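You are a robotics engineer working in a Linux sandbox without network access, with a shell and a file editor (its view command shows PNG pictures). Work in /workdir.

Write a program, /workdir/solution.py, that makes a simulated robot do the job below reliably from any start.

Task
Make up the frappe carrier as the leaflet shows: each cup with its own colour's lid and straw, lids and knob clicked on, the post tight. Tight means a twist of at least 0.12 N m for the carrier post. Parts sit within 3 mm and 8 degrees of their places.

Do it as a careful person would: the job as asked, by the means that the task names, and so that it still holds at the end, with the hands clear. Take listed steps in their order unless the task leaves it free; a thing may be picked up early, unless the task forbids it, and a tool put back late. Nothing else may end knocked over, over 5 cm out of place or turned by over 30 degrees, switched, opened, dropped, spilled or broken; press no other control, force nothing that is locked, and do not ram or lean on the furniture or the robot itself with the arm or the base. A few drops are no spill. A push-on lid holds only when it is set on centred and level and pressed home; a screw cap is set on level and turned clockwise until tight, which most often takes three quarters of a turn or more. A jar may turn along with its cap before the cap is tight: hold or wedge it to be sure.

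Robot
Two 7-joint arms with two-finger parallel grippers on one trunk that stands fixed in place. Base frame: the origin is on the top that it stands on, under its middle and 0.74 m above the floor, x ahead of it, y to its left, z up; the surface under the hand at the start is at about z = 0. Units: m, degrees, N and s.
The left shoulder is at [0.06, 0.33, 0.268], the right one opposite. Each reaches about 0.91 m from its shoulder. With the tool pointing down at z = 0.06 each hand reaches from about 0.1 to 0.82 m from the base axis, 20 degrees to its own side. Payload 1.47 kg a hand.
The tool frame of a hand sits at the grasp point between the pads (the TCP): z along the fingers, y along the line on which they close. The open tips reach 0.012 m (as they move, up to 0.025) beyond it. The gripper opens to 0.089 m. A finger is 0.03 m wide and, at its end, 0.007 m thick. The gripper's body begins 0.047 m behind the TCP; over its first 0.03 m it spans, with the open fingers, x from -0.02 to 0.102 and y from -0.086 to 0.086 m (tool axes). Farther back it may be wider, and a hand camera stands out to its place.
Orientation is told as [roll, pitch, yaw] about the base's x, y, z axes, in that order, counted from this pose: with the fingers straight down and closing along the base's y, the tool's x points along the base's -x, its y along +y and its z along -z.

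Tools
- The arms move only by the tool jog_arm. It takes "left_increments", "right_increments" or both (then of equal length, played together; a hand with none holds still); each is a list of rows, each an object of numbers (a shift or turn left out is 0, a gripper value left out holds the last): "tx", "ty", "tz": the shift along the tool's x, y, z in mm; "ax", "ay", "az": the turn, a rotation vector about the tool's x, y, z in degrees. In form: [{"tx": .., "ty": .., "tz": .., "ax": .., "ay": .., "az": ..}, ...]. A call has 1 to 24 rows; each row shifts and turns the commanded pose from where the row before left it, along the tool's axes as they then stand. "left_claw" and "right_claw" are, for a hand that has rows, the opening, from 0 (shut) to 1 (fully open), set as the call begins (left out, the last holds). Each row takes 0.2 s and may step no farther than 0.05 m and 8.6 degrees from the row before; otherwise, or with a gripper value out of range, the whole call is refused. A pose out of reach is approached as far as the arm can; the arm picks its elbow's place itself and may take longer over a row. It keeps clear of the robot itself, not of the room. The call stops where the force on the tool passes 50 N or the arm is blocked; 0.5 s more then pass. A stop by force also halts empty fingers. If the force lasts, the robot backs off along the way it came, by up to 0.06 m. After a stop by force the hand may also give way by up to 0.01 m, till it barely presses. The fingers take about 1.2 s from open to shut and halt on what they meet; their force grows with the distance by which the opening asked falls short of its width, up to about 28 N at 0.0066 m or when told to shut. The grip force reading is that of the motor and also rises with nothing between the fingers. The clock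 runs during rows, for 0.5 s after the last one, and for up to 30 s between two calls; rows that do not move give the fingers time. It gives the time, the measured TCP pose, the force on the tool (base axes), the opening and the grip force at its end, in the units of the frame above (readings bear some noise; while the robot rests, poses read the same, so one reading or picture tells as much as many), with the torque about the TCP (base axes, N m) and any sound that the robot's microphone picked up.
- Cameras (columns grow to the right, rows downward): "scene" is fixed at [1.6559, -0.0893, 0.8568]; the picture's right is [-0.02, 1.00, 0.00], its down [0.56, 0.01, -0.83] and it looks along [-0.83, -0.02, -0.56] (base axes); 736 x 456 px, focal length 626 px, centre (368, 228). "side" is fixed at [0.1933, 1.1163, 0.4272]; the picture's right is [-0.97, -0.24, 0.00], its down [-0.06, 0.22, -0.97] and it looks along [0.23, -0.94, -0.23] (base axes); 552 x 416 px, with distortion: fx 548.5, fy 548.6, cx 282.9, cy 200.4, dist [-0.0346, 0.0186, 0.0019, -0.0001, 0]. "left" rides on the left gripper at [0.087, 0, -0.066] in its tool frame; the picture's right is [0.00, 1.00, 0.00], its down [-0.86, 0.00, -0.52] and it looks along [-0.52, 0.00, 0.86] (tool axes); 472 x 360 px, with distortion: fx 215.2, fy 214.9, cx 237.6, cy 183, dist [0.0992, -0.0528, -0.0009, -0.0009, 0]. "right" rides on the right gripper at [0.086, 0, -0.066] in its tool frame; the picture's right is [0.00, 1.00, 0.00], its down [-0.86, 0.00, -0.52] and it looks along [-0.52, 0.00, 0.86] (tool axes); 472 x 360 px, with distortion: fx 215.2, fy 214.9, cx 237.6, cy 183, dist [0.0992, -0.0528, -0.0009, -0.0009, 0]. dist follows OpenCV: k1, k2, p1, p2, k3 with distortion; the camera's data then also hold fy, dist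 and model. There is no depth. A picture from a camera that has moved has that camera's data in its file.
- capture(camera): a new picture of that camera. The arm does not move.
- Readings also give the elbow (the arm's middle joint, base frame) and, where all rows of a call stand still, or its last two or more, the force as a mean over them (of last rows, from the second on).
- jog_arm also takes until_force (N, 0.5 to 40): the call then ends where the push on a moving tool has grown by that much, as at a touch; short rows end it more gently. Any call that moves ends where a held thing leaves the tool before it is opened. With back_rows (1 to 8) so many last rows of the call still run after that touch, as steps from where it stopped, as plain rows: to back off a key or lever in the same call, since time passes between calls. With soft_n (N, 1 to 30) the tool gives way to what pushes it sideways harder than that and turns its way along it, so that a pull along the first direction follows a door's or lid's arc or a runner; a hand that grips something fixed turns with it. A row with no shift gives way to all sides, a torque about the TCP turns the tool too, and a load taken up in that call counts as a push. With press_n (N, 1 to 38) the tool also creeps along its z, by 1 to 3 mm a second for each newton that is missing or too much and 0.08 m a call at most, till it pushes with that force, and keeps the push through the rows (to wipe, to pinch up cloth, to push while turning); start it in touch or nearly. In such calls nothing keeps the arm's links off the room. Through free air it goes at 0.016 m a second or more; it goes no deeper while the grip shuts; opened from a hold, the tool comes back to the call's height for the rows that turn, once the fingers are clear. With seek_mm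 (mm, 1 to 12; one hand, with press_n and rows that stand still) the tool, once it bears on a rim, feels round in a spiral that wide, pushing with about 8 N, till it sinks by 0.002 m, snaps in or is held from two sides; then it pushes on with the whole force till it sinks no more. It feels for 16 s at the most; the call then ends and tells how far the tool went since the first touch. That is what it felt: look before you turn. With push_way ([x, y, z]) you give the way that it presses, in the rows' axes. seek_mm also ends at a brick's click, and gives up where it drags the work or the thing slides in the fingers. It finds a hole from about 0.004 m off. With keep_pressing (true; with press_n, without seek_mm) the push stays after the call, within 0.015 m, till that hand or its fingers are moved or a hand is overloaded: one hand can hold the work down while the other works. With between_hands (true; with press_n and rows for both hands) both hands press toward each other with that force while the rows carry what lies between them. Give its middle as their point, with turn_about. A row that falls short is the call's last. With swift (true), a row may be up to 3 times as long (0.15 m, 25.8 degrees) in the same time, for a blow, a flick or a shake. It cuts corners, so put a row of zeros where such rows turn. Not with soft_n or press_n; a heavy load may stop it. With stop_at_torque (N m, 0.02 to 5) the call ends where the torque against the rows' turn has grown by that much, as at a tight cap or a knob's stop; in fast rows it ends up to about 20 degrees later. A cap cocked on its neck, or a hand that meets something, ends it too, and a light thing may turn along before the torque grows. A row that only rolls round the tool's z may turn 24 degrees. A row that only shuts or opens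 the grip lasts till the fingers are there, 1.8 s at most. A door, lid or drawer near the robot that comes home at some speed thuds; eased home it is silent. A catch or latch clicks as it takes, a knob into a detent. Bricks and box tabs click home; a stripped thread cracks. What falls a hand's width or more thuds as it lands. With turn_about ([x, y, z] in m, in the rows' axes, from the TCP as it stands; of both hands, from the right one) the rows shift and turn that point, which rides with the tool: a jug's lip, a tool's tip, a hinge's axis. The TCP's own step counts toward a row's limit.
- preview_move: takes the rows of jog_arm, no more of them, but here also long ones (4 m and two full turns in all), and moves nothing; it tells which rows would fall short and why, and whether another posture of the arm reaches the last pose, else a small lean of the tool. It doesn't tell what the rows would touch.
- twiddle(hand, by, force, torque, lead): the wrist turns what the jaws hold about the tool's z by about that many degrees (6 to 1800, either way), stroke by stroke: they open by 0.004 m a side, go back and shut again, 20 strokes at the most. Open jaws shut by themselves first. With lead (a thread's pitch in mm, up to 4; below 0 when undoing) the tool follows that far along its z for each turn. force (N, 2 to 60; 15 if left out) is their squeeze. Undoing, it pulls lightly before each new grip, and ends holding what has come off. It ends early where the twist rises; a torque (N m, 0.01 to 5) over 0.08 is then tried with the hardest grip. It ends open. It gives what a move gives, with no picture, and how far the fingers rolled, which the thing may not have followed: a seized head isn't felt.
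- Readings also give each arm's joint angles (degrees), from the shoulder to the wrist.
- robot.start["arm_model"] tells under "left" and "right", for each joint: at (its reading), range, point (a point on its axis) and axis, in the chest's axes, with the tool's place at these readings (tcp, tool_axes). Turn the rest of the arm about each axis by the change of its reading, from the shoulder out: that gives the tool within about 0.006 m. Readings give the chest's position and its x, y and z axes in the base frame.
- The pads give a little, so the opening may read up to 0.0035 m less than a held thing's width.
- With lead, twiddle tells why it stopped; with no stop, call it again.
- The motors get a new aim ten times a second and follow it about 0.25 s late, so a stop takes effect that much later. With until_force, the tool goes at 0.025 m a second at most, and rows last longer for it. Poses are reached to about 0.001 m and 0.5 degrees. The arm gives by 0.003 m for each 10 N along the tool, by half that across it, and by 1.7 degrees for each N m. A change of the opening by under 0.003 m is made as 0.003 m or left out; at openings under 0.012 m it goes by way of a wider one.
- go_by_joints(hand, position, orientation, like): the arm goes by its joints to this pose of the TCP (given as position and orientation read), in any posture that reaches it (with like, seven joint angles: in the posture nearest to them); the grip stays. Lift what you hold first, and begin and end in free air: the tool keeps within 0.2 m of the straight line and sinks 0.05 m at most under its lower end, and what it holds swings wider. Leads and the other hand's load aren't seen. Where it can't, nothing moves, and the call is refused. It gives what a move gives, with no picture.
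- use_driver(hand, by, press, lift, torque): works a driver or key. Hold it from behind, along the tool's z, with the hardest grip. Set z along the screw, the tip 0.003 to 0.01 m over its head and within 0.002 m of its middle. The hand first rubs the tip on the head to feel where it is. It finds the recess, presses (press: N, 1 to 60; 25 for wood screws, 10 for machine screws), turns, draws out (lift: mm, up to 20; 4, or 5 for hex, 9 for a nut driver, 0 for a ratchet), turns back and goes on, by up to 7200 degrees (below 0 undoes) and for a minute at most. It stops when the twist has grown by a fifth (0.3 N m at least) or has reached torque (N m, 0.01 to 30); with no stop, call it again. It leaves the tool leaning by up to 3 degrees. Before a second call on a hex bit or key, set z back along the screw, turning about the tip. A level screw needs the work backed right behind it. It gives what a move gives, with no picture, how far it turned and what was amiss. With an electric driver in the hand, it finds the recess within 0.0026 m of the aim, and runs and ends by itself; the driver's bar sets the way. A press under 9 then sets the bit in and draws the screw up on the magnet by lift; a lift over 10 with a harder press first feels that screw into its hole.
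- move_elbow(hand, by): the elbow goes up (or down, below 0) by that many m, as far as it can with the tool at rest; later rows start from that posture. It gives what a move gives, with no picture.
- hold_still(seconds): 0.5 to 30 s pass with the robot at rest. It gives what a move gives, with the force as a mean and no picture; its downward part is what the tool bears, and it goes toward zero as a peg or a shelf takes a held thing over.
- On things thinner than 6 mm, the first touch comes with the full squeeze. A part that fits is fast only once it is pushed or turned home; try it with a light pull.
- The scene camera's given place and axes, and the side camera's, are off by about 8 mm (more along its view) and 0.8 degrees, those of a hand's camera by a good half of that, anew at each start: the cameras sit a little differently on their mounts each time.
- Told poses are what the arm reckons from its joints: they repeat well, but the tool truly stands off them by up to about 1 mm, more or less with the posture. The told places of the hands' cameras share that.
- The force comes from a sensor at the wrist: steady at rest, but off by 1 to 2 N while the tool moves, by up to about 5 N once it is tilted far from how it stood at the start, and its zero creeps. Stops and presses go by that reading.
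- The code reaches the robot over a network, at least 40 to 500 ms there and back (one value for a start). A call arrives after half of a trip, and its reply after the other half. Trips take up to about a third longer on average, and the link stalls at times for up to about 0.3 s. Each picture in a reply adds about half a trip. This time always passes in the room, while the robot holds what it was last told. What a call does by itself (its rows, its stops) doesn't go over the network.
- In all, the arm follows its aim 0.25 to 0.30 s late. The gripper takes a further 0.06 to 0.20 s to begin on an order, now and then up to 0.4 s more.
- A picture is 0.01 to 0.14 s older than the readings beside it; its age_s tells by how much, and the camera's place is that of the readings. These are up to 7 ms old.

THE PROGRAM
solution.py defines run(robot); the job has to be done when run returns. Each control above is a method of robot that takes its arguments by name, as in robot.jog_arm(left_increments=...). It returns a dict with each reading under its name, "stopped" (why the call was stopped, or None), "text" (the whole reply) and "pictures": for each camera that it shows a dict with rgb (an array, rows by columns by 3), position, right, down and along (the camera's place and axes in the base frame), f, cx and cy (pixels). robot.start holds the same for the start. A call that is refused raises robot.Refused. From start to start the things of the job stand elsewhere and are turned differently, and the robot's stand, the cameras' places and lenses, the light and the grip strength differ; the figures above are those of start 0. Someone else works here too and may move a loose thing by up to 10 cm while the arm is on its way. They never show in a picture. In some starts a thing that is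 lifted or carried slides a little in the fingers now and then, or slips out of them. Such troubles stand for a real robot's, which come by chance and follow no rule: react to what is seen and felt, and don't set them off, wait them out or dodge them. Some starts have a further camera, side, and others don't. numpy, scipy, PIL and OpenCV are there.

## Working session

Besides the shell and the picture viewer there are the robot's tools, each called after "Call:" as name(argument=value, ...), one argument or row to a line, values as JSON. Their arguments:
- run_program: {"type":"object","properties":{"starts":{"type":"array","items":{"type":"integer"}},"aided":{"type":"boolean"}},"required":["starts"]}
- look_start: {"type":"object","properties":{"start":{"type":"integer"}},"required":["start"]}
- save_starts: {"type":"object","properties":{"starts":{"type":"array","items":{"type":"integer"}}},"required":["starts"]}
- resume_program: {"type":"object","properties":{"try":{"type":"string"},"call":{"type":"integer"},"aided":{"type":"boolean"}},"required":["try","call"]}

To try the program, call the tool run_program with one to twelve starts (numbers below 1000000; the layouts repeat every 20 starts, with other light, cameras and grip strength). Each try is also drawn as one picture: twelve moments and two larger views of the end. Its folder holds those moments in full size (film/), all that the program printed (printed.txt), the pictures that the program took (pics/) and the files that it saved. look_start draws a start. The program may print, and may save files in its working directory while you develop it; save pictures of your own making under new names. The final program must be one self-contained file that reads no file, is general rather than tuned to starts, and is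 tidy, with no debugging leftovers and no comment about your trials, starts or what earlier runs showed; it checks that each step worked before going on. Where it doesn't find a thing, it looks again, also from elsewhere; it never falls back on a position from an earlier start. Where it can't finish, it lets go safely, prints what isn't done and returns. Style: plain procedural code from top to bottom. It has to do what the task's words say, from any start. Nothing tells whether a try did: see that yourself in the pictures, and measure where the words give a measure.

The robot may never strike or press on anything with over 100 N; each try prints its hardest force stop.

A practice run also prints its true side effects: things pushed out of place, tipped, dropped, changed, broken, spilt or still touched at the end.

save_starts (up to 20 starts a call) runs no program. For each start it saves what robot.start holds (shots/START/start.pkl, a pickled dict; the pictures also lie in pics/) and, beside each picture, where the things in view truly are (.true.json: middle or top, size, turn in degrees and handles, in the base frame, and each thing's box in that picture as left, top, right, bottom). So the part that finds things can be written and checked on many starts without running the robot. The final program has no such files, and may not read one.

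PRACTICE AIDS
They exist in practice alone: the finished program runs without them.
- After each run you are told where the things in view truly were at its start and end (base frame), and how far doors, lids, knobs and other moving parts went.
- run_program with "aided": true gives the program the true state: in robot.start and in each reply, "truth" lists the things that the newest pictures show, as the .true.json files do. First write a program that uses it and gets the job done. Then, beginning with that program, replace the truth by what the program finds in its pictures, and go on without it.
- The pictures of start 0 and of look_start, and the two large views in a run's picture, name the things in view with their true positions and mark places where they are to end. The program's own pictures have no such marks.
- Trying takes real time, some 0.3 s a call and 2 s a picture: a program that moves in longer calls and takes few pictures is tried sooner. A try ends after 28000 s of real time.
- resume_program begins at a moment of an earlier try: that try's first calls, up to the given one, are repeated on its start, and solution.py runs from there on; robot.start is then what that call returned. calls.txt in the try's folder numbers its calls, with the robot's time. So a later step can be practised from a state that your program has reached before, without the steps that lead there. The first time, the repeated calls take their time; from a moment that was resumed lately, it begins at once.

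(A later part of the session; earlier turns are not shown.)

```bash
cd /workdir; cat src/d_look.py
```

```text
# ---------------------------------------------------------------- looking

FLAT_PLAY = (0.02, 0.02, 1e-5, 1e-5, 1e-5, 0.1)


def look(name=None):
    name = name or state['hand']
    picture = state['robot'].capture(camera=name)['pictures'][name]
    view = make_view(name, picture, tool_pose() if name == state['hand'] else None, reading('finger_gap'))
    state['count'] = view['number'] = state['count'] + 1
    if load():
        view['load'] = slices(load())
    elif name == state['hand']:
        state['views'] = state['views'][-13:] + [view]
    return view


def views_of(thing):
    """The pictures taken since the thing last moved."""
    return [view for view in state['views'] if view['number'] > thing['moved']]


def camera_seat():
    """The place of the hand's camera and the way that it looks, in tool axes."""
    start, hand = state['robot'].start, state['hand']
    turn = Rotation.from_euler('xyz', start[hand + '_orientation'], degrees=True).as_matrix() * [-1, 1, -1]
    picture = start['pictures'][hand]
    return np.subtract(picture['position'], start[hand + '_position']) @ turn, picture['along'] @ turn


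def sight_line(point):
    """The direction from the hand's camera to a point."""
    place, turn = tool_pose()
    return unit(point - place - turn @ camera_seat()[0])


def look_at(point, distance, earlier=(), lowest=0.0, tries=3):
    """Takes a picture of a point, from as different a side as it can from those of the earlier pictures."""
    untwist()
    (eye, along), maps = camera_seat(), obstacles()
    leans = np.radians([-30, -15, 0, 15, 0, 15])
    feet = eye + along * distance * np.array([1, 1, 1, 1, 1.3, 1.3])[:, None]
    places, turns = tool_poses(point, UP, feet, -np.column_stack([np.sin(leans), 0 * leans, np.cos(leans)]))
    places[:, 2] = np.maximum(places[:, 2], lowest)
    costs = pose_costs(places - 0.02 * UP, turns, FULL_GAP, {margin: maps[max(margin, 20)] for margin in maps})
    sights = places + turns @ eye - point
    costs += 0.5 * np.linalg.norm(places - reading('position'), axis=1)
    costs += 3 * np.linalg.norm(sights, axis=1) + 2 * (unit(sights)[:, 2] < 0.7)
    costs += 0.7 * (headroom(maps[2], point + sights[:, None] * np.linspace(0.06 / distance, 1, 40)[:, None]) < 0)
    for view in earlier:
        costs += 2 * np.exp(-np.sum((unit(sights) - unit(view['eye'] - point)) ** 2, 1) / 0.25)
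    if not np.isfinite(costs.min()):
        raise RuntimeError('there is no place to look from')
    try:
        travel(places[np.argmin(costs)], turns[np.argmin(costs)], FULL_GAP)
    except RuntimeError:
        if not tries:
            raise
        back_off(0.02)
        return look_at(point, distance, earlier, lowest, tries - 1)
    return look()


def look_from_sides(point, distance, count=3, lowest=0.0):
    """Up to so many pictures of a point, each from another side."""
    views = []
    try:
        while len(views) < count:
            views.append(look_at(point, distance, views, lowest))
    except RuntimeError as trouble:
        print(f'Only {len(views)} of {count} pictures were taken: {trouble}')
    return views


def table_spots(step, margin):
    """Spots on the mat, between it and the robot, and within a margin round that."""
    spots = spots_round(things['mat']['p'], 0.8, step)
    spots = spots[(on_top(spots) > -margin) | (inside('mat', spots) > -0.13) & (on_top(spots) > -2 * margin)]
    for x, y, radius, _ in STAND + [(*shoulder(hand)[:2], 0.06, 0) for hand in OTHER]:
        spots = spots[np.linalg.norm(spots - [x, y], axis=1) > radius + 0.015]
    return spots


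def adopt(thing, found, views):
    """Takes over a pose that a search gave, and sharpens it."""
    thing['score'], thing['p'], thing['a'] = found
    fit(thing, views, (0.004, 0.004, 0.001) + (0.1 if tilt(thing['a']) > 1 else 1e-4,) * 3, pivot=middle(thing))
    straws = [things[colour + ' straw'] for colour in COLOURS]
    if thing['kind'] == 'straw' and all(s['p'] is not None and tilt(s['a']) < 10 and not s['placed'] for s in straws):
        feet = np.array([straw['p'] for straw in straws]) * [1, 1, 0]
        if np.abs(feet - feet.mean(0)).max() < 0.07:
            things['rack'].update(p=feet.mean(0), a=np.linalg.svd(feet - feet.mean(0))[2][0])


def find_carrier():
    """Finds the carrier from afar, then from close by, and with it how the cameras sit."""
    carrier = things['carrier']
    for attempt in range(4):
        scene = look('scene')
        score, p, a = search(carrier, [scene], np.tile(spots_round(np.array([0.45, 0.0]), 0.5, 0.01), (12, 1)))
        far = p if score > 0.4 else np.array([0.45, 0.25 * (attempt - 1.5), 0])
        views = [look_at(far, 0.4, lowest=0.36)]
        score, p, a = search(carrier, views, np.tile(spots_round(far, 0.08 if score > 0.4 else 0.35, 0.008), (30, 1)))
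        if score > 0.55:
            carrier['p'], carrier['a'] = p, a
            state['mount']['scene'][:3] = np.clip((p - far) @ scene['axes'], -0.04, 0.04)
            return scene, views
    raise RuntimeError('the carrier is nowhere to be seen')


def find_flat(name, views, spots, axes):
    thing = things[name]
    tries = [search(thing, views, spots, axes=axes())]
    while max(found[0] for found in tries) < 0.45 and len(tries) < 4:
        tries.append(search(thing, views, spots, axes=axes()))
    thing['score'], thing['p'], thing['a'] = max(tries, key=lambda found: found[0])
    fit(thing, views, FLAT_PLAY, (6, 4, 3, 2))


def calibrate(views):
    """Finds how the hand's camera sits on its mount, from four pictures of the carrier."""
    carrier = things['carrier']
    while len(views) < 4:
        views.append(look_at(carrier['p'], 0.3, views, lowest=0.23))
    fit(carrier, views, FLAT_PLAY, (10, 8, 6, 4, 3, 2, 2, 1.5), mount=True)
    if match(carrier, views)[0] < 0.6:
        raise RuntimeError('the pictures of the carrier do not agree')
    balance(views)


def survey():
    """Finds the carrier, the mat and the leaflet, and then the parts."""
    scene, views = find_carrier()
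    carrier, mat = things['carrier'], things['mat']
    fit(carrier, [scene], (1e-5,) * 6, (6, 4, 3, 2), mount=True)
    find_flat('mat', [scene] + views, spots_round(carrier['p'], 0.1, 0.003), lambda: carrier['a'])
    balance([scene])
    spots = np.tile(spots_round(carrier['p'], 0.6, 0.015), (8, 1))
    away = np.arctan2(*(spots - carrier['p'][:2]).T[::-1])
    find_flat('leaflet', [scene] + views, spots, lambda: level(away - np.pi / 2 + random.uniform(-1.1, 1.1, len(spots))))
    calibrate(views)
    look_round()
    for flat, centre in ((mat, carrier['p']), (things['leaflet'], things['leaflet']['p'])):
        find_flat(flat['name'], [scene] + state['views'], spots_round(centre, 0.1, 0.004), lambda: flat['a'])
        fit(flat, state['views'], FLAT_PLAY, (8, 6, 4, 3, 2))
    balance(state['views'])
    find_parts()


def find_parts():
    """Finds all the parts in the pictures taken so far, and gives each milk pot its well."""
    loose = [thing for thing in things.values() if thing['kind'] in SHAPES]
    spots = table_spots(0.004, 0.04)
    for thing in loose:
        found = search(thing, state['views'], spots[inside('mat', spots) > -0.03])
        if found[0] > 0.38:
            adopt(thing, found, state['views'])
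    for thing in loose:
        if thing['p'] is None or match(thing, state['views'])[0] < 0.6:
            found = find(thing, state['views'], spots)
            if found[0] > 0.38:
                adopt(thing, found, state['views'])
    if things['post']['p'] is not None:  # The pin that it stands on stays there.
        state['fixtures'].append((*things['post']['p'][:2], 0.006, 0.022))
    pots = [thing for thing in parts() if thing['kind'] == 'pot']
    wells = min(itertools.permutations(POT_WELLS), key=lambda wells: sum(
        np.linalg.norm(pot['p'] - on_carrier(*well, 0)) for pot, well in zip(pots, wells)))
    for pot, well in zip(pots + [thing for thing in loose if thing['kind'] == 'pot' and thing['p'] is None], wells):
        pot['well'] = well


def look_round(count=3):
    """Takes pictures of both ends of the mat."""
    mat = things['mat']
    for end in sorted((mat['p'] + 0.28 * mat['a'], mat['p'] - 0.28 * mat['a']), key=lambda end: end[1]):
        look_from_sides(end, 0.34, count, 0.23)


def turn_right_way(thing, views, last):
    """A post or straw that lies looks much the same from both ends; in doubt, it fell away from where its foot was."""
    shifts = np.arange(-0.014, 0.0145, 0.001)[:, None] * thing['a']
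    feet = thing['p'] + np.vstack([shifts, shifts + (0.075 + size(thing)[1] / 2) * thing['a']])
    axes = np.repeat([thing['a'], -thing['a']], len(shifts), 0)
    scores = rate(thing, feet, axes, views, [cover(view, thing) for view in views], 300)[0]
    nearer = np.repeat([1, -1], len(shifts)) * np.sign((middle(thing) - last)[:2] @ thing['a'][:2])
    best = np.argmax(scores + nearer * (0.1 if thing['kind'] == 'straw' else 0.004))
    thing['p'], thing['a'] = feet[best], axes[best]


def doubtful(thing, least):
    """Whether a part needs a closer look: it matches poorly, leans or stands on an edge, and hasn't had one yet."""
    rim = thing['p'] + 0.4 * size(thing)[0] * level(np.arange(8) * np.pi / 4)
    uneven = np.ptp(height_at(relief(thing), rim[None])) > 0
    return thing['studied'] <= thing['moved'] and (thing['score'] < least or tilt(thing['a']) > 1 or uneven)


def study(thing):
    """Measures a part from close by and from three sides; tells whether it is there."""
    views = look_from_sides(middle(thing), 0.2)
    if not views:
        return False
    found = find(thing, views, spots_round(middle(thing), 0.03, 0.003), 1)
    adopt(thing, (0, thing['p'], thing['a']), views)
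    thing['score'] = match(thing, views)[0]
    if found[0] > thing['score'] - 0.04:
        adopt(thing, found, views)
    if thing['kind'] in ('post', 'straw') and tilt(thing['a']) > 45:
        turn_right_way(thing, views, thing.get('last', thing['p']))
    thing['studied'] = state['count']
    return thing['score'] > 0.45


def seek(thing):
    """Looks for a part that isn't where it was: first round its last place, then over the whole table."""
    near, thing['moved'], spots = thing['p'] is not None, state['count'], table_spots(0.004, 0.1)
    if near:
        thing['last'] = thing['p']
    for attempt in range(0 if near else 2, 4):
        thing['p'] = None
        if attempt == 0:
            look_from_sides(np.r_[thing['last'][:2], 0.03], 0.3, lowest=0.2)
        if attempt == 2:
            for point in (things['mat']['p'], (things['mat']['p'] + shoulder() * [1, 1, 0]) / 2):
                look_from_sides(point, 0.4, 1, 0.25)
            look_round(2)
        where = spots[np.linalg.norm(spots - thing['last'][:2], axis=1) < 0.2] if attempt < 2 else spots
        if not len(where) or not views_of(thing):
            continue
        review(views_of(thing))
        found = find(thing, views_of(thing), where, 1)
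        if found[0] > (0.45, 0.38, 0.38, 0.3)[attempt]:
            adopt(thing, found, views_of(thing))
            if study(thing):
                return
            spots = spots[np.linalg.norm(spots - middle(thing)[:2], axis=1) > 0.025]
    thing['p'] = None
    raise RuntimeError(f"the {thing['name']} is nowhere to be seen")


def has_moved(thing, views, radius, least):
    """Searches round a part, and follows it if it plainly lies otherwise than was thought."""
    score = match(thing, views)[0]
    found = find(thing, views, spots_round(middle(thing), radius, 0.003), len(views) > 1)
    otherwise = np.linalg.norm(found[1] - thing['p']) > 0.012 or found[2] @ thing['a'] < 0.98
    if otherwise and found[0] > max(least, score + 0.1):
        thing['moved'], thing['placed'] = views[0]['number'] - 1, False
        adopt(thing, found, views)
        return True
    return False


def review(views, target=None):
    """Follows other parts that these pictures show to have moved; one picture serves only for loose, standing ones."""
    several = len(views) > 1
    if several:
        measure_carrier(views)
    for thing in parts():
        near = any(np.linalg.norm(middle(thing) - view['eye']) < 0.45 for view in views)
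        if near and thing is not target and (not thing['placed'] or several and not is_fast(thing)):
            score, sight = match(thing, views)
            if sight > 0.7 and score < 0.22:
                if not has_moved(thing, views, 0.13, 0.58) and several and sight > 1.5 and score < 0.12:
                    thing.update(score=0, moved=state['count'], placed=False)
            elif sight > 1.2 and score < 0.75 * PLAIN[thing['kind']] and thing['placed']:
                has_moved(thing, views, 0.015, 0.5)


def locate(thing):
    """Measures a loose part from the hand's pose above it; tells whether the hand is still in place to take it."""
    view, (p, a) = look(), (thing['p'], thing['a'])
    review([view], thing)
    fit(thing, [view], (0.004, 0.004, 1e-4, 1e-4, 1e-4, 1e-4), (6, 4, 2))
    thing['score'] = match(thing, [view])[0]
    if thing['score'] > 0.4 and np.linalg.norm(thing['p'] - p) < 0.008:
        fit(thing, [view], (0.003, 0.003, 3e-4) + (0.01 if tilt(a) > 1 else 1e-4,) * 3, pivot=middle(thing))
        return not doubtful(thing, 0.62)
    thing['p'], thing['a'] = p, a
    found = search(thing, [view], spots_round(middle(thing), 0.13, 0.003))
    if found[0] > 0.55 and np.linalg.norm(found[1] - p) > 0.006:
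        thing['moved'] = view['number'] - 1
        adopt(thing, found, [view])
    elif thing['faint'] and thing['studied'] > thing['moved']:
        return True
    else:  # It may just show badly from here.
        thing['faint'] = study(thing) and np.linalg.norm(thing['p'] - p) < 0.005
        if thing['score'] <= 0.45:
            seek(thing)
    return False


def ends_at(straw, view, hidden, feet, axes):
    """From 0 to 1, how plainly the straw's colour reaches just as far as these feet."""
    sight = unit(view['eye'] - feet)
    across = np.cross(np.cross(axes, sight), axes)
    step = 0.0028 * axes / np.maximum(np.linalg.norm(across, axis=1, keepdims=True), 0.2)
    pixels = project(view, (feet + size(straw)[0] * unit(across))[:, None] + step[:, None] * np.array([[1], [2], [-1], [-2]]))
    own = has_paint(view, pixels, straw['colour'])
    return np.where(sample(hidden, pixels, 9).max(1) > feet[:, 2], 0.5, own[:, :2].mean(1) * (1 - own[:, 2:].mean(1)))


def measure_grip(thing, view, lifted=True):
    """Measures how the part sits between the fingers, allowing for a slide or a swivel; tells how well that fits."""
    place, turn = view['tool']
    pivot, hidden = place + turn[:, 2] * (finger_reach(thing['width']) - 0.008), cover(view, thing)
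    across = unit(np.cross(turn[:, 1], UP))
    slides = np.array([0.003 * across, 0.008 * np.cross(turn[:, 1], across), 0.001 * turn[:, 1]])
    hangs = lifted and abs((middle(thing) - pivot) @ across) < 0.012  # Then its weight makes it slide rather than swivel.
    unlikely = (0.06, 0.03 if lifted else 0.06, 0.02, 0.08 if hangs else 0.05)
    play = 0.05 if thing['kind'] == 'straw' else 0.2  # A straw's swivel shows only at its foot.
    slips = np.outer(np.maximum(0, np.arange(-6, 4.2 * lifted, 0.1)), [0, 1, 0, 0])
    for spread, count in ((1, 3600), (0.35, 900), (0.12, 450)):
        noise = random.normal(size=(count, 4)) * spread * random.choice([0, 0.5, 1, 1.4], (count, 4))
        slips = np.vstack([slips, np.resize(slips, (count, 4)) + noise])
        swivel = turned(play * slips[:, 3:] * turn[:, 1])
        feet, axes = pivot + swivel @ (thing['p'] - pivot) + slips[:, :3] @ slides, swivel @ thing['a']
        scores, sight = rate(thing, feet, axes, [view], [hidden], 120)
        if thing['kind'] == 'straw':
            scores *= 0.6 + 0.4 * ends_at(thing, view, hidden, feet, axes)
        if thing['kind'] == 'post':  # Its sides look the same however far it has slid.
            top, shown = rate(dict(thing, kind='post top'), feet, axes, [view], [hidden], 60)
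            scores += 0.6 * (top - 0.35) * shown
        best = np.argsort(np.abs(slips) ** 0.7 @ unlikely - scores * sight / (sight + 0.05))[:6]
        slips = slips[best]
    thing['p'], thing['a'] = feet[best[0]], axes[best[0]]
    fit(thing, [view], (0.001, 0.0005, 0.001, 0.01, play / 10, 0.01), axes=turn, pivot=pivot)
    thing['held'], view['load'] = ((thing['p'] - place) @ turn, thing['a'] @ turn), slices(thing)
    return match(thing, [view])[0]


def measure_carrier(views):
    """Brings the carrier's pose up to date, and with it that of the parts on it."""
    carrier = things['carrier']
    placed = [(thing, (thing['p'] - carrier['p']) @ frame(carrier)) for thing in parts() if thing['placed']]

    def take_along():
        for thing, local in placed:
            thing['p'] = on_carrier(*local)

    before = carrier['p'], carrier['a']
    fit(carrier, views, (0.002, 0.002, 1e-5, 1e-5, 1e-5, 0.01), (4, 2, 1.5))
    take_along()
    score, sight = match(carrier, views)
    if score < 0.45 and sight > 0.1:
        spots = np.tile(spots_round(before[0], 0.12, 0.004), (4, 1))
        found = search(carrier, views, spots, axes=unit(before[1] + random.normal(size=(len(spots), 3)) * [0.2, 0.2, 0]))
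        carrier['p'], carrier['a'] = found[1:] if found[0] > max(0.45, score + 0.1) else before
        take_along()
        fit(carrier, views, (0.002, 0.002, 1e-5, 1e-5, 1e-5, 0.01))
        take_along()
```

```bash
cd /workdir; sed -n 1,300p src/e_job.py
```

```text
# ---------------------------------------------------------------- taking and putting

def seat_of(thing):
    """The part that this one is set on; None if that is the carrier."""
    below = {'knob': 'post', 'lid': thing['colour'] + ' cup', 'straw': thing['colour'] + ' lid'}
    return things[below[thing['kind']]] if thing['kind'] in below else None


def goal(thing):
    """Where the part's foot belongs, and how far above that it begins to go in."""
    kind, below = thing['kind'], seat_of(thing)
    if kind == 'post':
        return on_carrier(0, 0, SLABS['carrier'][2]), 0.011
    if kind == 'knob':
        return below['p'] + 0.15 * below['a'], 0.012
    if kind == 'lid':
        return below['p'] + (size(below)[1] - LID_OVERLAP) * below['a'], LID_OVERLAP
    if kind == 'straw':
        top = below['p'] + size(below)[1] * below['a']
        return np.r_[top[:2], WELL_FLOOR + FLOOR], top[2] - WELL_FLOOR - FLOOR
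    well = thing['well'] if kind == 'pot' else {**CUP_WELLS, **TIN_WELLS}[thing['colour']]
    return on_carrier(*well, WELL_FLOOR), SLABS['carrier'][2] - WELL_FLOOR


def proper_holds(kind):
    """Holds square across a part: its foot and axis in tool axes, its width, a cost, and whether it can go in so."""
    leans = [sign * lean for lean in (0, 10, 20, 30, 45, 60, 75, 90, 110, 120, 135, 150, 165, 180) for sign in (1, -1)][1:-1]
    for (rank, (height, width, depth)), lean in itertools.product(enumerate(GRIPS[kind]), leans):
        axis = -np.array([np.sin(np.radians(lean)), 0, np.cos(np.radians(lean))])
        fitting = rank < 2 and abs(lean) <= LEANS[kind]
        asides = [0, 0.008, -0.008] if rank < 2 or abs(lean) > 90 else [0]
        if kind == 'straw' and rank and 0 < abs(abs(lean) - 90) < 50:  # Where it lies, a leaning hand takes it with the pads' corners.
            asides.append(0.014 * -np.sign(axis[0] * axis[2]))
        for aside in asides:
            cost = abs(lean) / 100 * fitting + 0.25 * rank + 38 * abs(aside) + 3 * (kind == 'post' and (lean, aside) != (0, 0))
            yield [aside, 0, finger_reach(width) - depth] - height * axis, axis, width, cost, fitting


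def makeshift_holds(kind):
    """The same for shallow holds, holds askew and holds from end to end, which only get a part out of a tight spot."""
    slants = [(skew, lean) for skew in (0, 20, -20) for lean in range(0, 360, 20)]
    slants += [(skew, lean) for skew in (70, -70) for lean in range(0, 360, 90)] + [(90, 0), (-90, 0)]
    for (skew, lean), aside, depth in itertools.product(np.radians(slants), (0, 0.008, -0.008), (0.006, 0.002)):
        axis = np.array([np.cos(skew) * np.sin(lean), np.sin(skew), np.cos(skew) * np.cos(lean)])
        foot = [aside, 0, -depth] - axis * SHAPES[kind][-1, 1] / 2
        points = (foot + rings(piece_rims(kind, 0.004), axis, 24)).reshape(-1, 3)
        sides = np.percentile(points[(np.abs(points[:, 0]) < 0.015) & (points[:, 2] < 0.001), 1], [0, 100])
        width = np.ceil(np.ptp(sides) / 0.002) * 0.002
        if width < FULL_GAP - 0.007:
            cost = MAKESHIFT + abs(np.sin(2 * skew)) + 30 * abs(aside) - 200 * (depth - 0.006)
            yield foot + [0, -sides.mean(), finger_reach(width)], axis, width, cost, False


@functools.lru_cache(None)
def holds(kind):
    """All holds that leave room for the part in the hand: foot, axis, width, opening, cost and whether it can go in so."""
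    ways, (radii, heights) = [], SHAPES[kind][1:-1].T
    for foot, axis, width, cost, fitting in itertools.chain(proper_holds(kind), makeshift_holds(kind)):
        points = np.vstack(hand_points(round(width, 3))) - foot
        along = points @ axis
        thickness = np.interp(along - 0.001 * (cost < MAKESHIFT), heights, radii, -1, -1)
        if np.min(np.linalg.norm(points - along[:, None] * axis, axis=1) - thickness) > -0.0015:
            ways.append((foot, axis, width, min(width + 0.014, FULL_GAP), cost, fitting))
            ways.append((foot, axis, width, width + 0.007, cost + 1, fitting))
    return [np.array(column) for column in zip(*ways)]


def hold_costs(thing, p, a, maps, wanted=True, count=24):
    """For each way to hold the part at this pose: the cost of the best of so many tool poses round it, and that pose."""
    feet, axes, _, gaps, _, _ = holds(thing['kind'])
    places, turns = tool_poses(p, a, feet, axes, count)
    costs = np.full(len(places), np.inf)
    for gap in np.unique(gaps[np.broadcast_to(wanted, len(gaps))]):
        chosen = np.repeat(wanted & (gaps == gap), count)
        costs[chosen] = pose_costs(places[chosen], turns[chosen], gap, maps)
    best = np.arange(len(feet)) * count + costs.reshape(-1, count).argmin(1)
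    return costs[best], places[best], turns[best]


def free_spots(thing, maps):
    """A few level, open spots within easy reach where the part can be set down, the best first."""
    spots = table_spots(0.02, 0)
    near, far = (spots[:, None] + radius * level(np.arange(12) * np.pi / 6)[:, :2] for radius in (0.05, 0.09))
    floor = height_map(thing)
    costs = np.linalg.norm(spots - thing['p'][:2], axis=1) + 4 * np.clip(0.12 - on_top(spots), 0, 1)
    costs += 0.4 * (height_at(maps[48], near).max(1) > 0.009) + 0.4 * np.mean(height_at(maps[48], far) > 0.009, 1)
    costs += 0.3 * (np.ptp(height_at(floor, far), axis=1) > 0) * (size(thing)[1] > 0.09)
    for hand in {state['hand'], 'right'}:
        costs += 4 * np.clip(np.abs(np.linalg.norm(spots - shoulder(hand)[:2], axis=1) - 0.47) - 0.12, 0, 1)
    costs[(height_at(maps[48], spots[None])[0] > 0.009) | (np.ptp(height_at(floor, near), axis=1) > 0)] = np.inf
    chosen = []
    while np.isfinite(costs.min()) and len(chosen) < 3:
        chosen.append(spots[np.argmin(costs)])
        costs[np.linalg.norm(spots - chosen[-1], axis=1) < 0.09] = np.inf
    return chosen


def leaning(degrees, headings):
    return np.cos(np.radians(degrees)) * UP + np.sin(np.radians(degrees)) * level(headings)


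def resting_poses(thing, maps):
    """How the part can be left at the free spots: its foot and axis as it is let go, and the tilt that it settles at."""
    spots, floor, stops = free_spots(thing, maps), relief(thing), []
    for (lean, settled), spot in itertools.product(RELEASES[thing['kind']], spots):
        toward_arm = np.arctan2(*(shoulder()[:2] - spot)[::-1])
        axes = leaning(lean, toward_arm + np.radians([0, 60, -60, 120, -120, 180] if lean % 180 else [0]))
        flat = np.full_like(floor, height_at(floor, spot[None, None])[0, 0])
        feet, hemmed_in = (rest(thing, np.tile(spot, (len(axes), 1)), axes, heights) for heights in (flat, maps[20]))
        stops += [(feet[i], axes[i], settled) for i in np.flatnonzero(hemmed_in[:, 2] < feet[:, 2] + 0.001)]
    return stops


def plan(thing):
    """How to take a part: the tool's pose, the part's width, the opening, and where to leave it if it can't go straight in.

    Only the right hand puts a part in, and only the one that is due; else it is just moved. None if there is no way.
    """
    maps, final = obstacles(thing), state['hand'] == 'right' and thing is state['due']
    _, _, widths, gaps, own, fitting = holds(thing['kind'])
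    for wanted in (fitting & (gaps > widths + 0.01), own < MAKESHIFT):
        onward = own + (hold_costs(thing, goal(thing)[0], UP, maps, fitting & wanted)[0] if final else np.inf)
        here, places, turns = hold_costs(thing, thing['p'], thing['a'], maps, wanted)
        if np.isfinite((here + onward).min()):
            break
    if np.isinf(here.min()):  # The hand and the arm have to make do with less room.
        tight = {**maps, 2: maps[2] - 0.001, 8: maps[4], 48: maps[48] - 0.02}
        here, places, turns = hold_costs(thing, thing['p'], thing['a'], tight, count=72)
    stops, known, remaining = [None] * len(own), {}, {}
    indirect = np.isfinite(here.min()) and np.isinf((here + onward).min())
    for n, stop in 3 * list(enumerate(resting_poses(thing, maps))) if indirect else []:  # Each round allows for one more stop.
        if n not in known:
            known[n] = hold_costs(thing, *stop[:2], maps, (own < MAKESHIFT) | np.isfinite(here))[0]
        rest_of_way = remaining.get(stop[2], np.inf)
        if abs(tilt(stop[1]) - stop[2]) < 1:
            rest_of_way = (known[n] + onward).min() if final else 0
            remaining[stop[2]] = min(remaining.get(stop[2], np.inf), rest_of_way)
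        for i in np.flatnonzero(own + known[n] + rest_of_way < onward):
            onward[i], stops[i] = own[i] + known[n][i] + rest_of_way, stop
        if np.isfinite((here + onward).min()):
            break
    best = np.argmin(here + onward)
    return (places[best], turns[best], widths[best], gaps[best], stops[best]) if np.isfinite((here + onward)[best]) else None


def plan_with(hand, thing):
    working, state['hand'] = state['hand'], hand
    way = plan(thing)
    state['hand'] = working
    return way


def change_to(hand):
    """Parks the working hand and brings in the other one."""
    if hand != state['hand']:
        go_ready()
        park()
        state['hand'] = hand
        go_by_joints(*ready_pose())
    if not state['mount'][hand].any():
        calibrate([])


def in_the_way(thing):
    """A part that can be moved and that keeps the right hand from this one or from its place; None if there is none.

    If that part is in its place, it has to be put back before this one is due again.
    """
    def distance(other):
        return min(np.linalg.norm((middle(other) - point)[:2]) for point in (middle(thing), goal(thing)[0])[:2 - other['placed']])

    loose = [other for other in parts()
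             if other is not thing and not is_fast(other) and (other['kind'] != 'straw' or tilt(other['a']) > 10)]
    for other in sorted(sorted(loose, key=distance)[:4], key=lambda other: other['placed']):
        p, other['p'] = other['p'], None
        state['due'] = None if other['placed'] else thing
        helps = plan_with('right', thing)
        other['p'] = p
        if helps and plan_with('right', other):
            return other
    return None


def choose_hand(thing):
    """Changes over to a hand that can take the part, the right one if it can, and returns its plan; None if neither can."""
    for hand in ('right', 'left'):
        way = plan_with(hand, thing)
        if way:
            change_to(hand)
            return way
    return None


def hover(thing):
    """Brings the open hand over a part that it has in sight; returns where to grip it, and where to set it down first."""
    for attempt in range(6):
        if thing['p'] is None or doubtful(thing, 0.62 if attempt else 0.5) and not study(thing):
            seek(thing)
        way = choose_hand(thing)
        if not way:
            other = thing is state['due'] and in_the_way(thing)
            if not other:
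                seek(thing)
                raise RuntimeError(f"there is no way to take the {thing['name']}")
            set_down(other, take(other))
            continue
        place, turn, thing['width'], thing['gap'], stop = way
        untwist()
        travel(place + sidestep(turn) + 0.06 * UP, turn, thing['gap'])
        before = thing['p'], thing['a']
        if locate(thing):
            twist = turned(np.cross(before[1], thing['a']))
            return thing['p'] + twist @ (place - before[0]), twist @ turn, stop
    raise RuntimeError(f"the {thing['name']} can't be made out")


def grip(thing, place, turn):
    """Comes down on a part and shuts the fingers; tells what went wrong, if anything did."""
    follow([(place + sidestep(turn) + 0.055 * UP, turn)])
    follow([(place + share * (sidestep(turn) + 0.025 * UP), turn) for share in (1, 0.48)], step=0.005, until_force=5)
    if reading('position')[2] < place[2] + 0.016:
        follow([(place, turn)], step=0.003, until_force=5)
    if reading('position')[2] > place[2] + 0.003:
        return f"the fingers met something on their way to the {thing['name']}"
    set_gap(0)
    if not 0.5 * thing['width'] < reading('finger_gap') + 0.001 < thing['width'] + 0.005:
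        return f"the fingers did not close on the {thing['name']}"
    planned, now = (np.array([thing['p'] - p, thing['a']]) @ axes for p, axes in ((place, turn), tool_pose()))
    foot, axis = np.where([0, 1, 0], planned, now)  # The fingers centre it.
    thing['held'] = foot, unit(axis)
    if thing['kind'] != 'straw' and measure_grip(thing, look(), lifted=False) < 0.3:  # The pads would shade a straw's end.
        thing['held'] = None
        return f"what the fingers held doesn't look like the {thing['name']}"
    return None


def ease_out(thing):
    """Shifts the gripped part out from under the rims of what stands beside it, which it would catch on its way up."""
    shifts, points = spots_round(np.zeros(2), 0.012, 0.002), slices(thing).reshape(-1, 3)
    caught = height_at(obstacles()[4], points[:, :2] + shifts[:, None]) > points[:, 2] + 0.035
    shift = shifts[np.argmin(caught.sum(1) + 100 * np.linalg.norm(shifts, axis=1))]
    if np.linalg.norm(shift) > 0.001:
        place, turn = tool_pose()
        follow([(place + np.r_[shift, 0.003], turn)], step=0.002, until_force=3)


def take(thing):
    """Grips a part and lifts it off; returns where it has to be set down first, if anywhere."""
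    place, turn, stop = hover(thing)
    thing.update(moved=state['count'], placed=False, faint=False)
    trouble = grip(thing, place, turn)
    if trouble:
        thing.update(score=0, moved=state['count'])
        state['barred'].append((state['hand'], place, turn, 0.7))
        let_go(thing)
        raise RuntimeError(trouble)
    if thing['kind'] in ('post', 'straw') and tilt(thing['a']) < 20:
        expect(rise(0.04, step=0.008))
    else:
        ease_out(load())
    return stop


def aim(thing, p, a):
    """The tool's pose, nearest to its present one, that puts the held part's foot at p and its axis along a."""
    turn = tool_pose()[1]
    axis = np.cross(turn @ thing['held'][1], a)
    turn = turned(unit(axis) * np.arcsin(min(1, np.linalg.norm(axis)))) @ turn
    return p - turn @ thing['held'][0], turn


def carry(thing, p, a, height):
    """Takes the held part to this height over a pose, with the hand turned so that it can come down; False if it can't."""
    places, turns = tool_poses(p, a, *(np.array([value]) for value in thing['held']))
    costs = pose_costs(places + 0.003 * UP, turns, thing['gap'], obstacles())
    costs += 0.05 * (1 - turns[:, :, 0] @ tool_pose()[1][:, 0])
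    if np.isfinite(costs.min()):
        place, turn = places[np.argmin(costs)] + height * UP, turns[np.argmin(costs)]
        if np.linalg.norm(place - reading('position')) > 0.012 or np.trace(turn.T @ tool_pose()[1]) < 2.99:
            travel(place + 0.025 * UP, turn)
        if follow([(place, turn)], step=0.005, until_force=5):  # It hangs lower than was thought.
            expect(rise(0.012, step=0.004))
    return np.isfinite(costs.min())


def let_go(thing):
    """Opens the fingers and takes the hand up from the part."""
    load()
    thing['held'], thing['moved'] = None, state['count']
    set_gap(thing['gap'])
    place, turn = tool_pose()
    expect(follow([(place + sidestep(turn) + height * UP, turn) for height in (0.025, 0.06)], step=0.0125))


def lay_flat(lid):
    """Swings a lid that stands on its rim down about that point, so that it swivels between the pads."""
    (place, turn), pivot = tool_pose(), load()['p'] + GRIPS['lid'][2][0] * lid['a']
    edge, hinge = lid['p'] + rings(SHAPES['lid'], lid['a'])[1, 0], unit(np.cross(lid['a'], UP))
```

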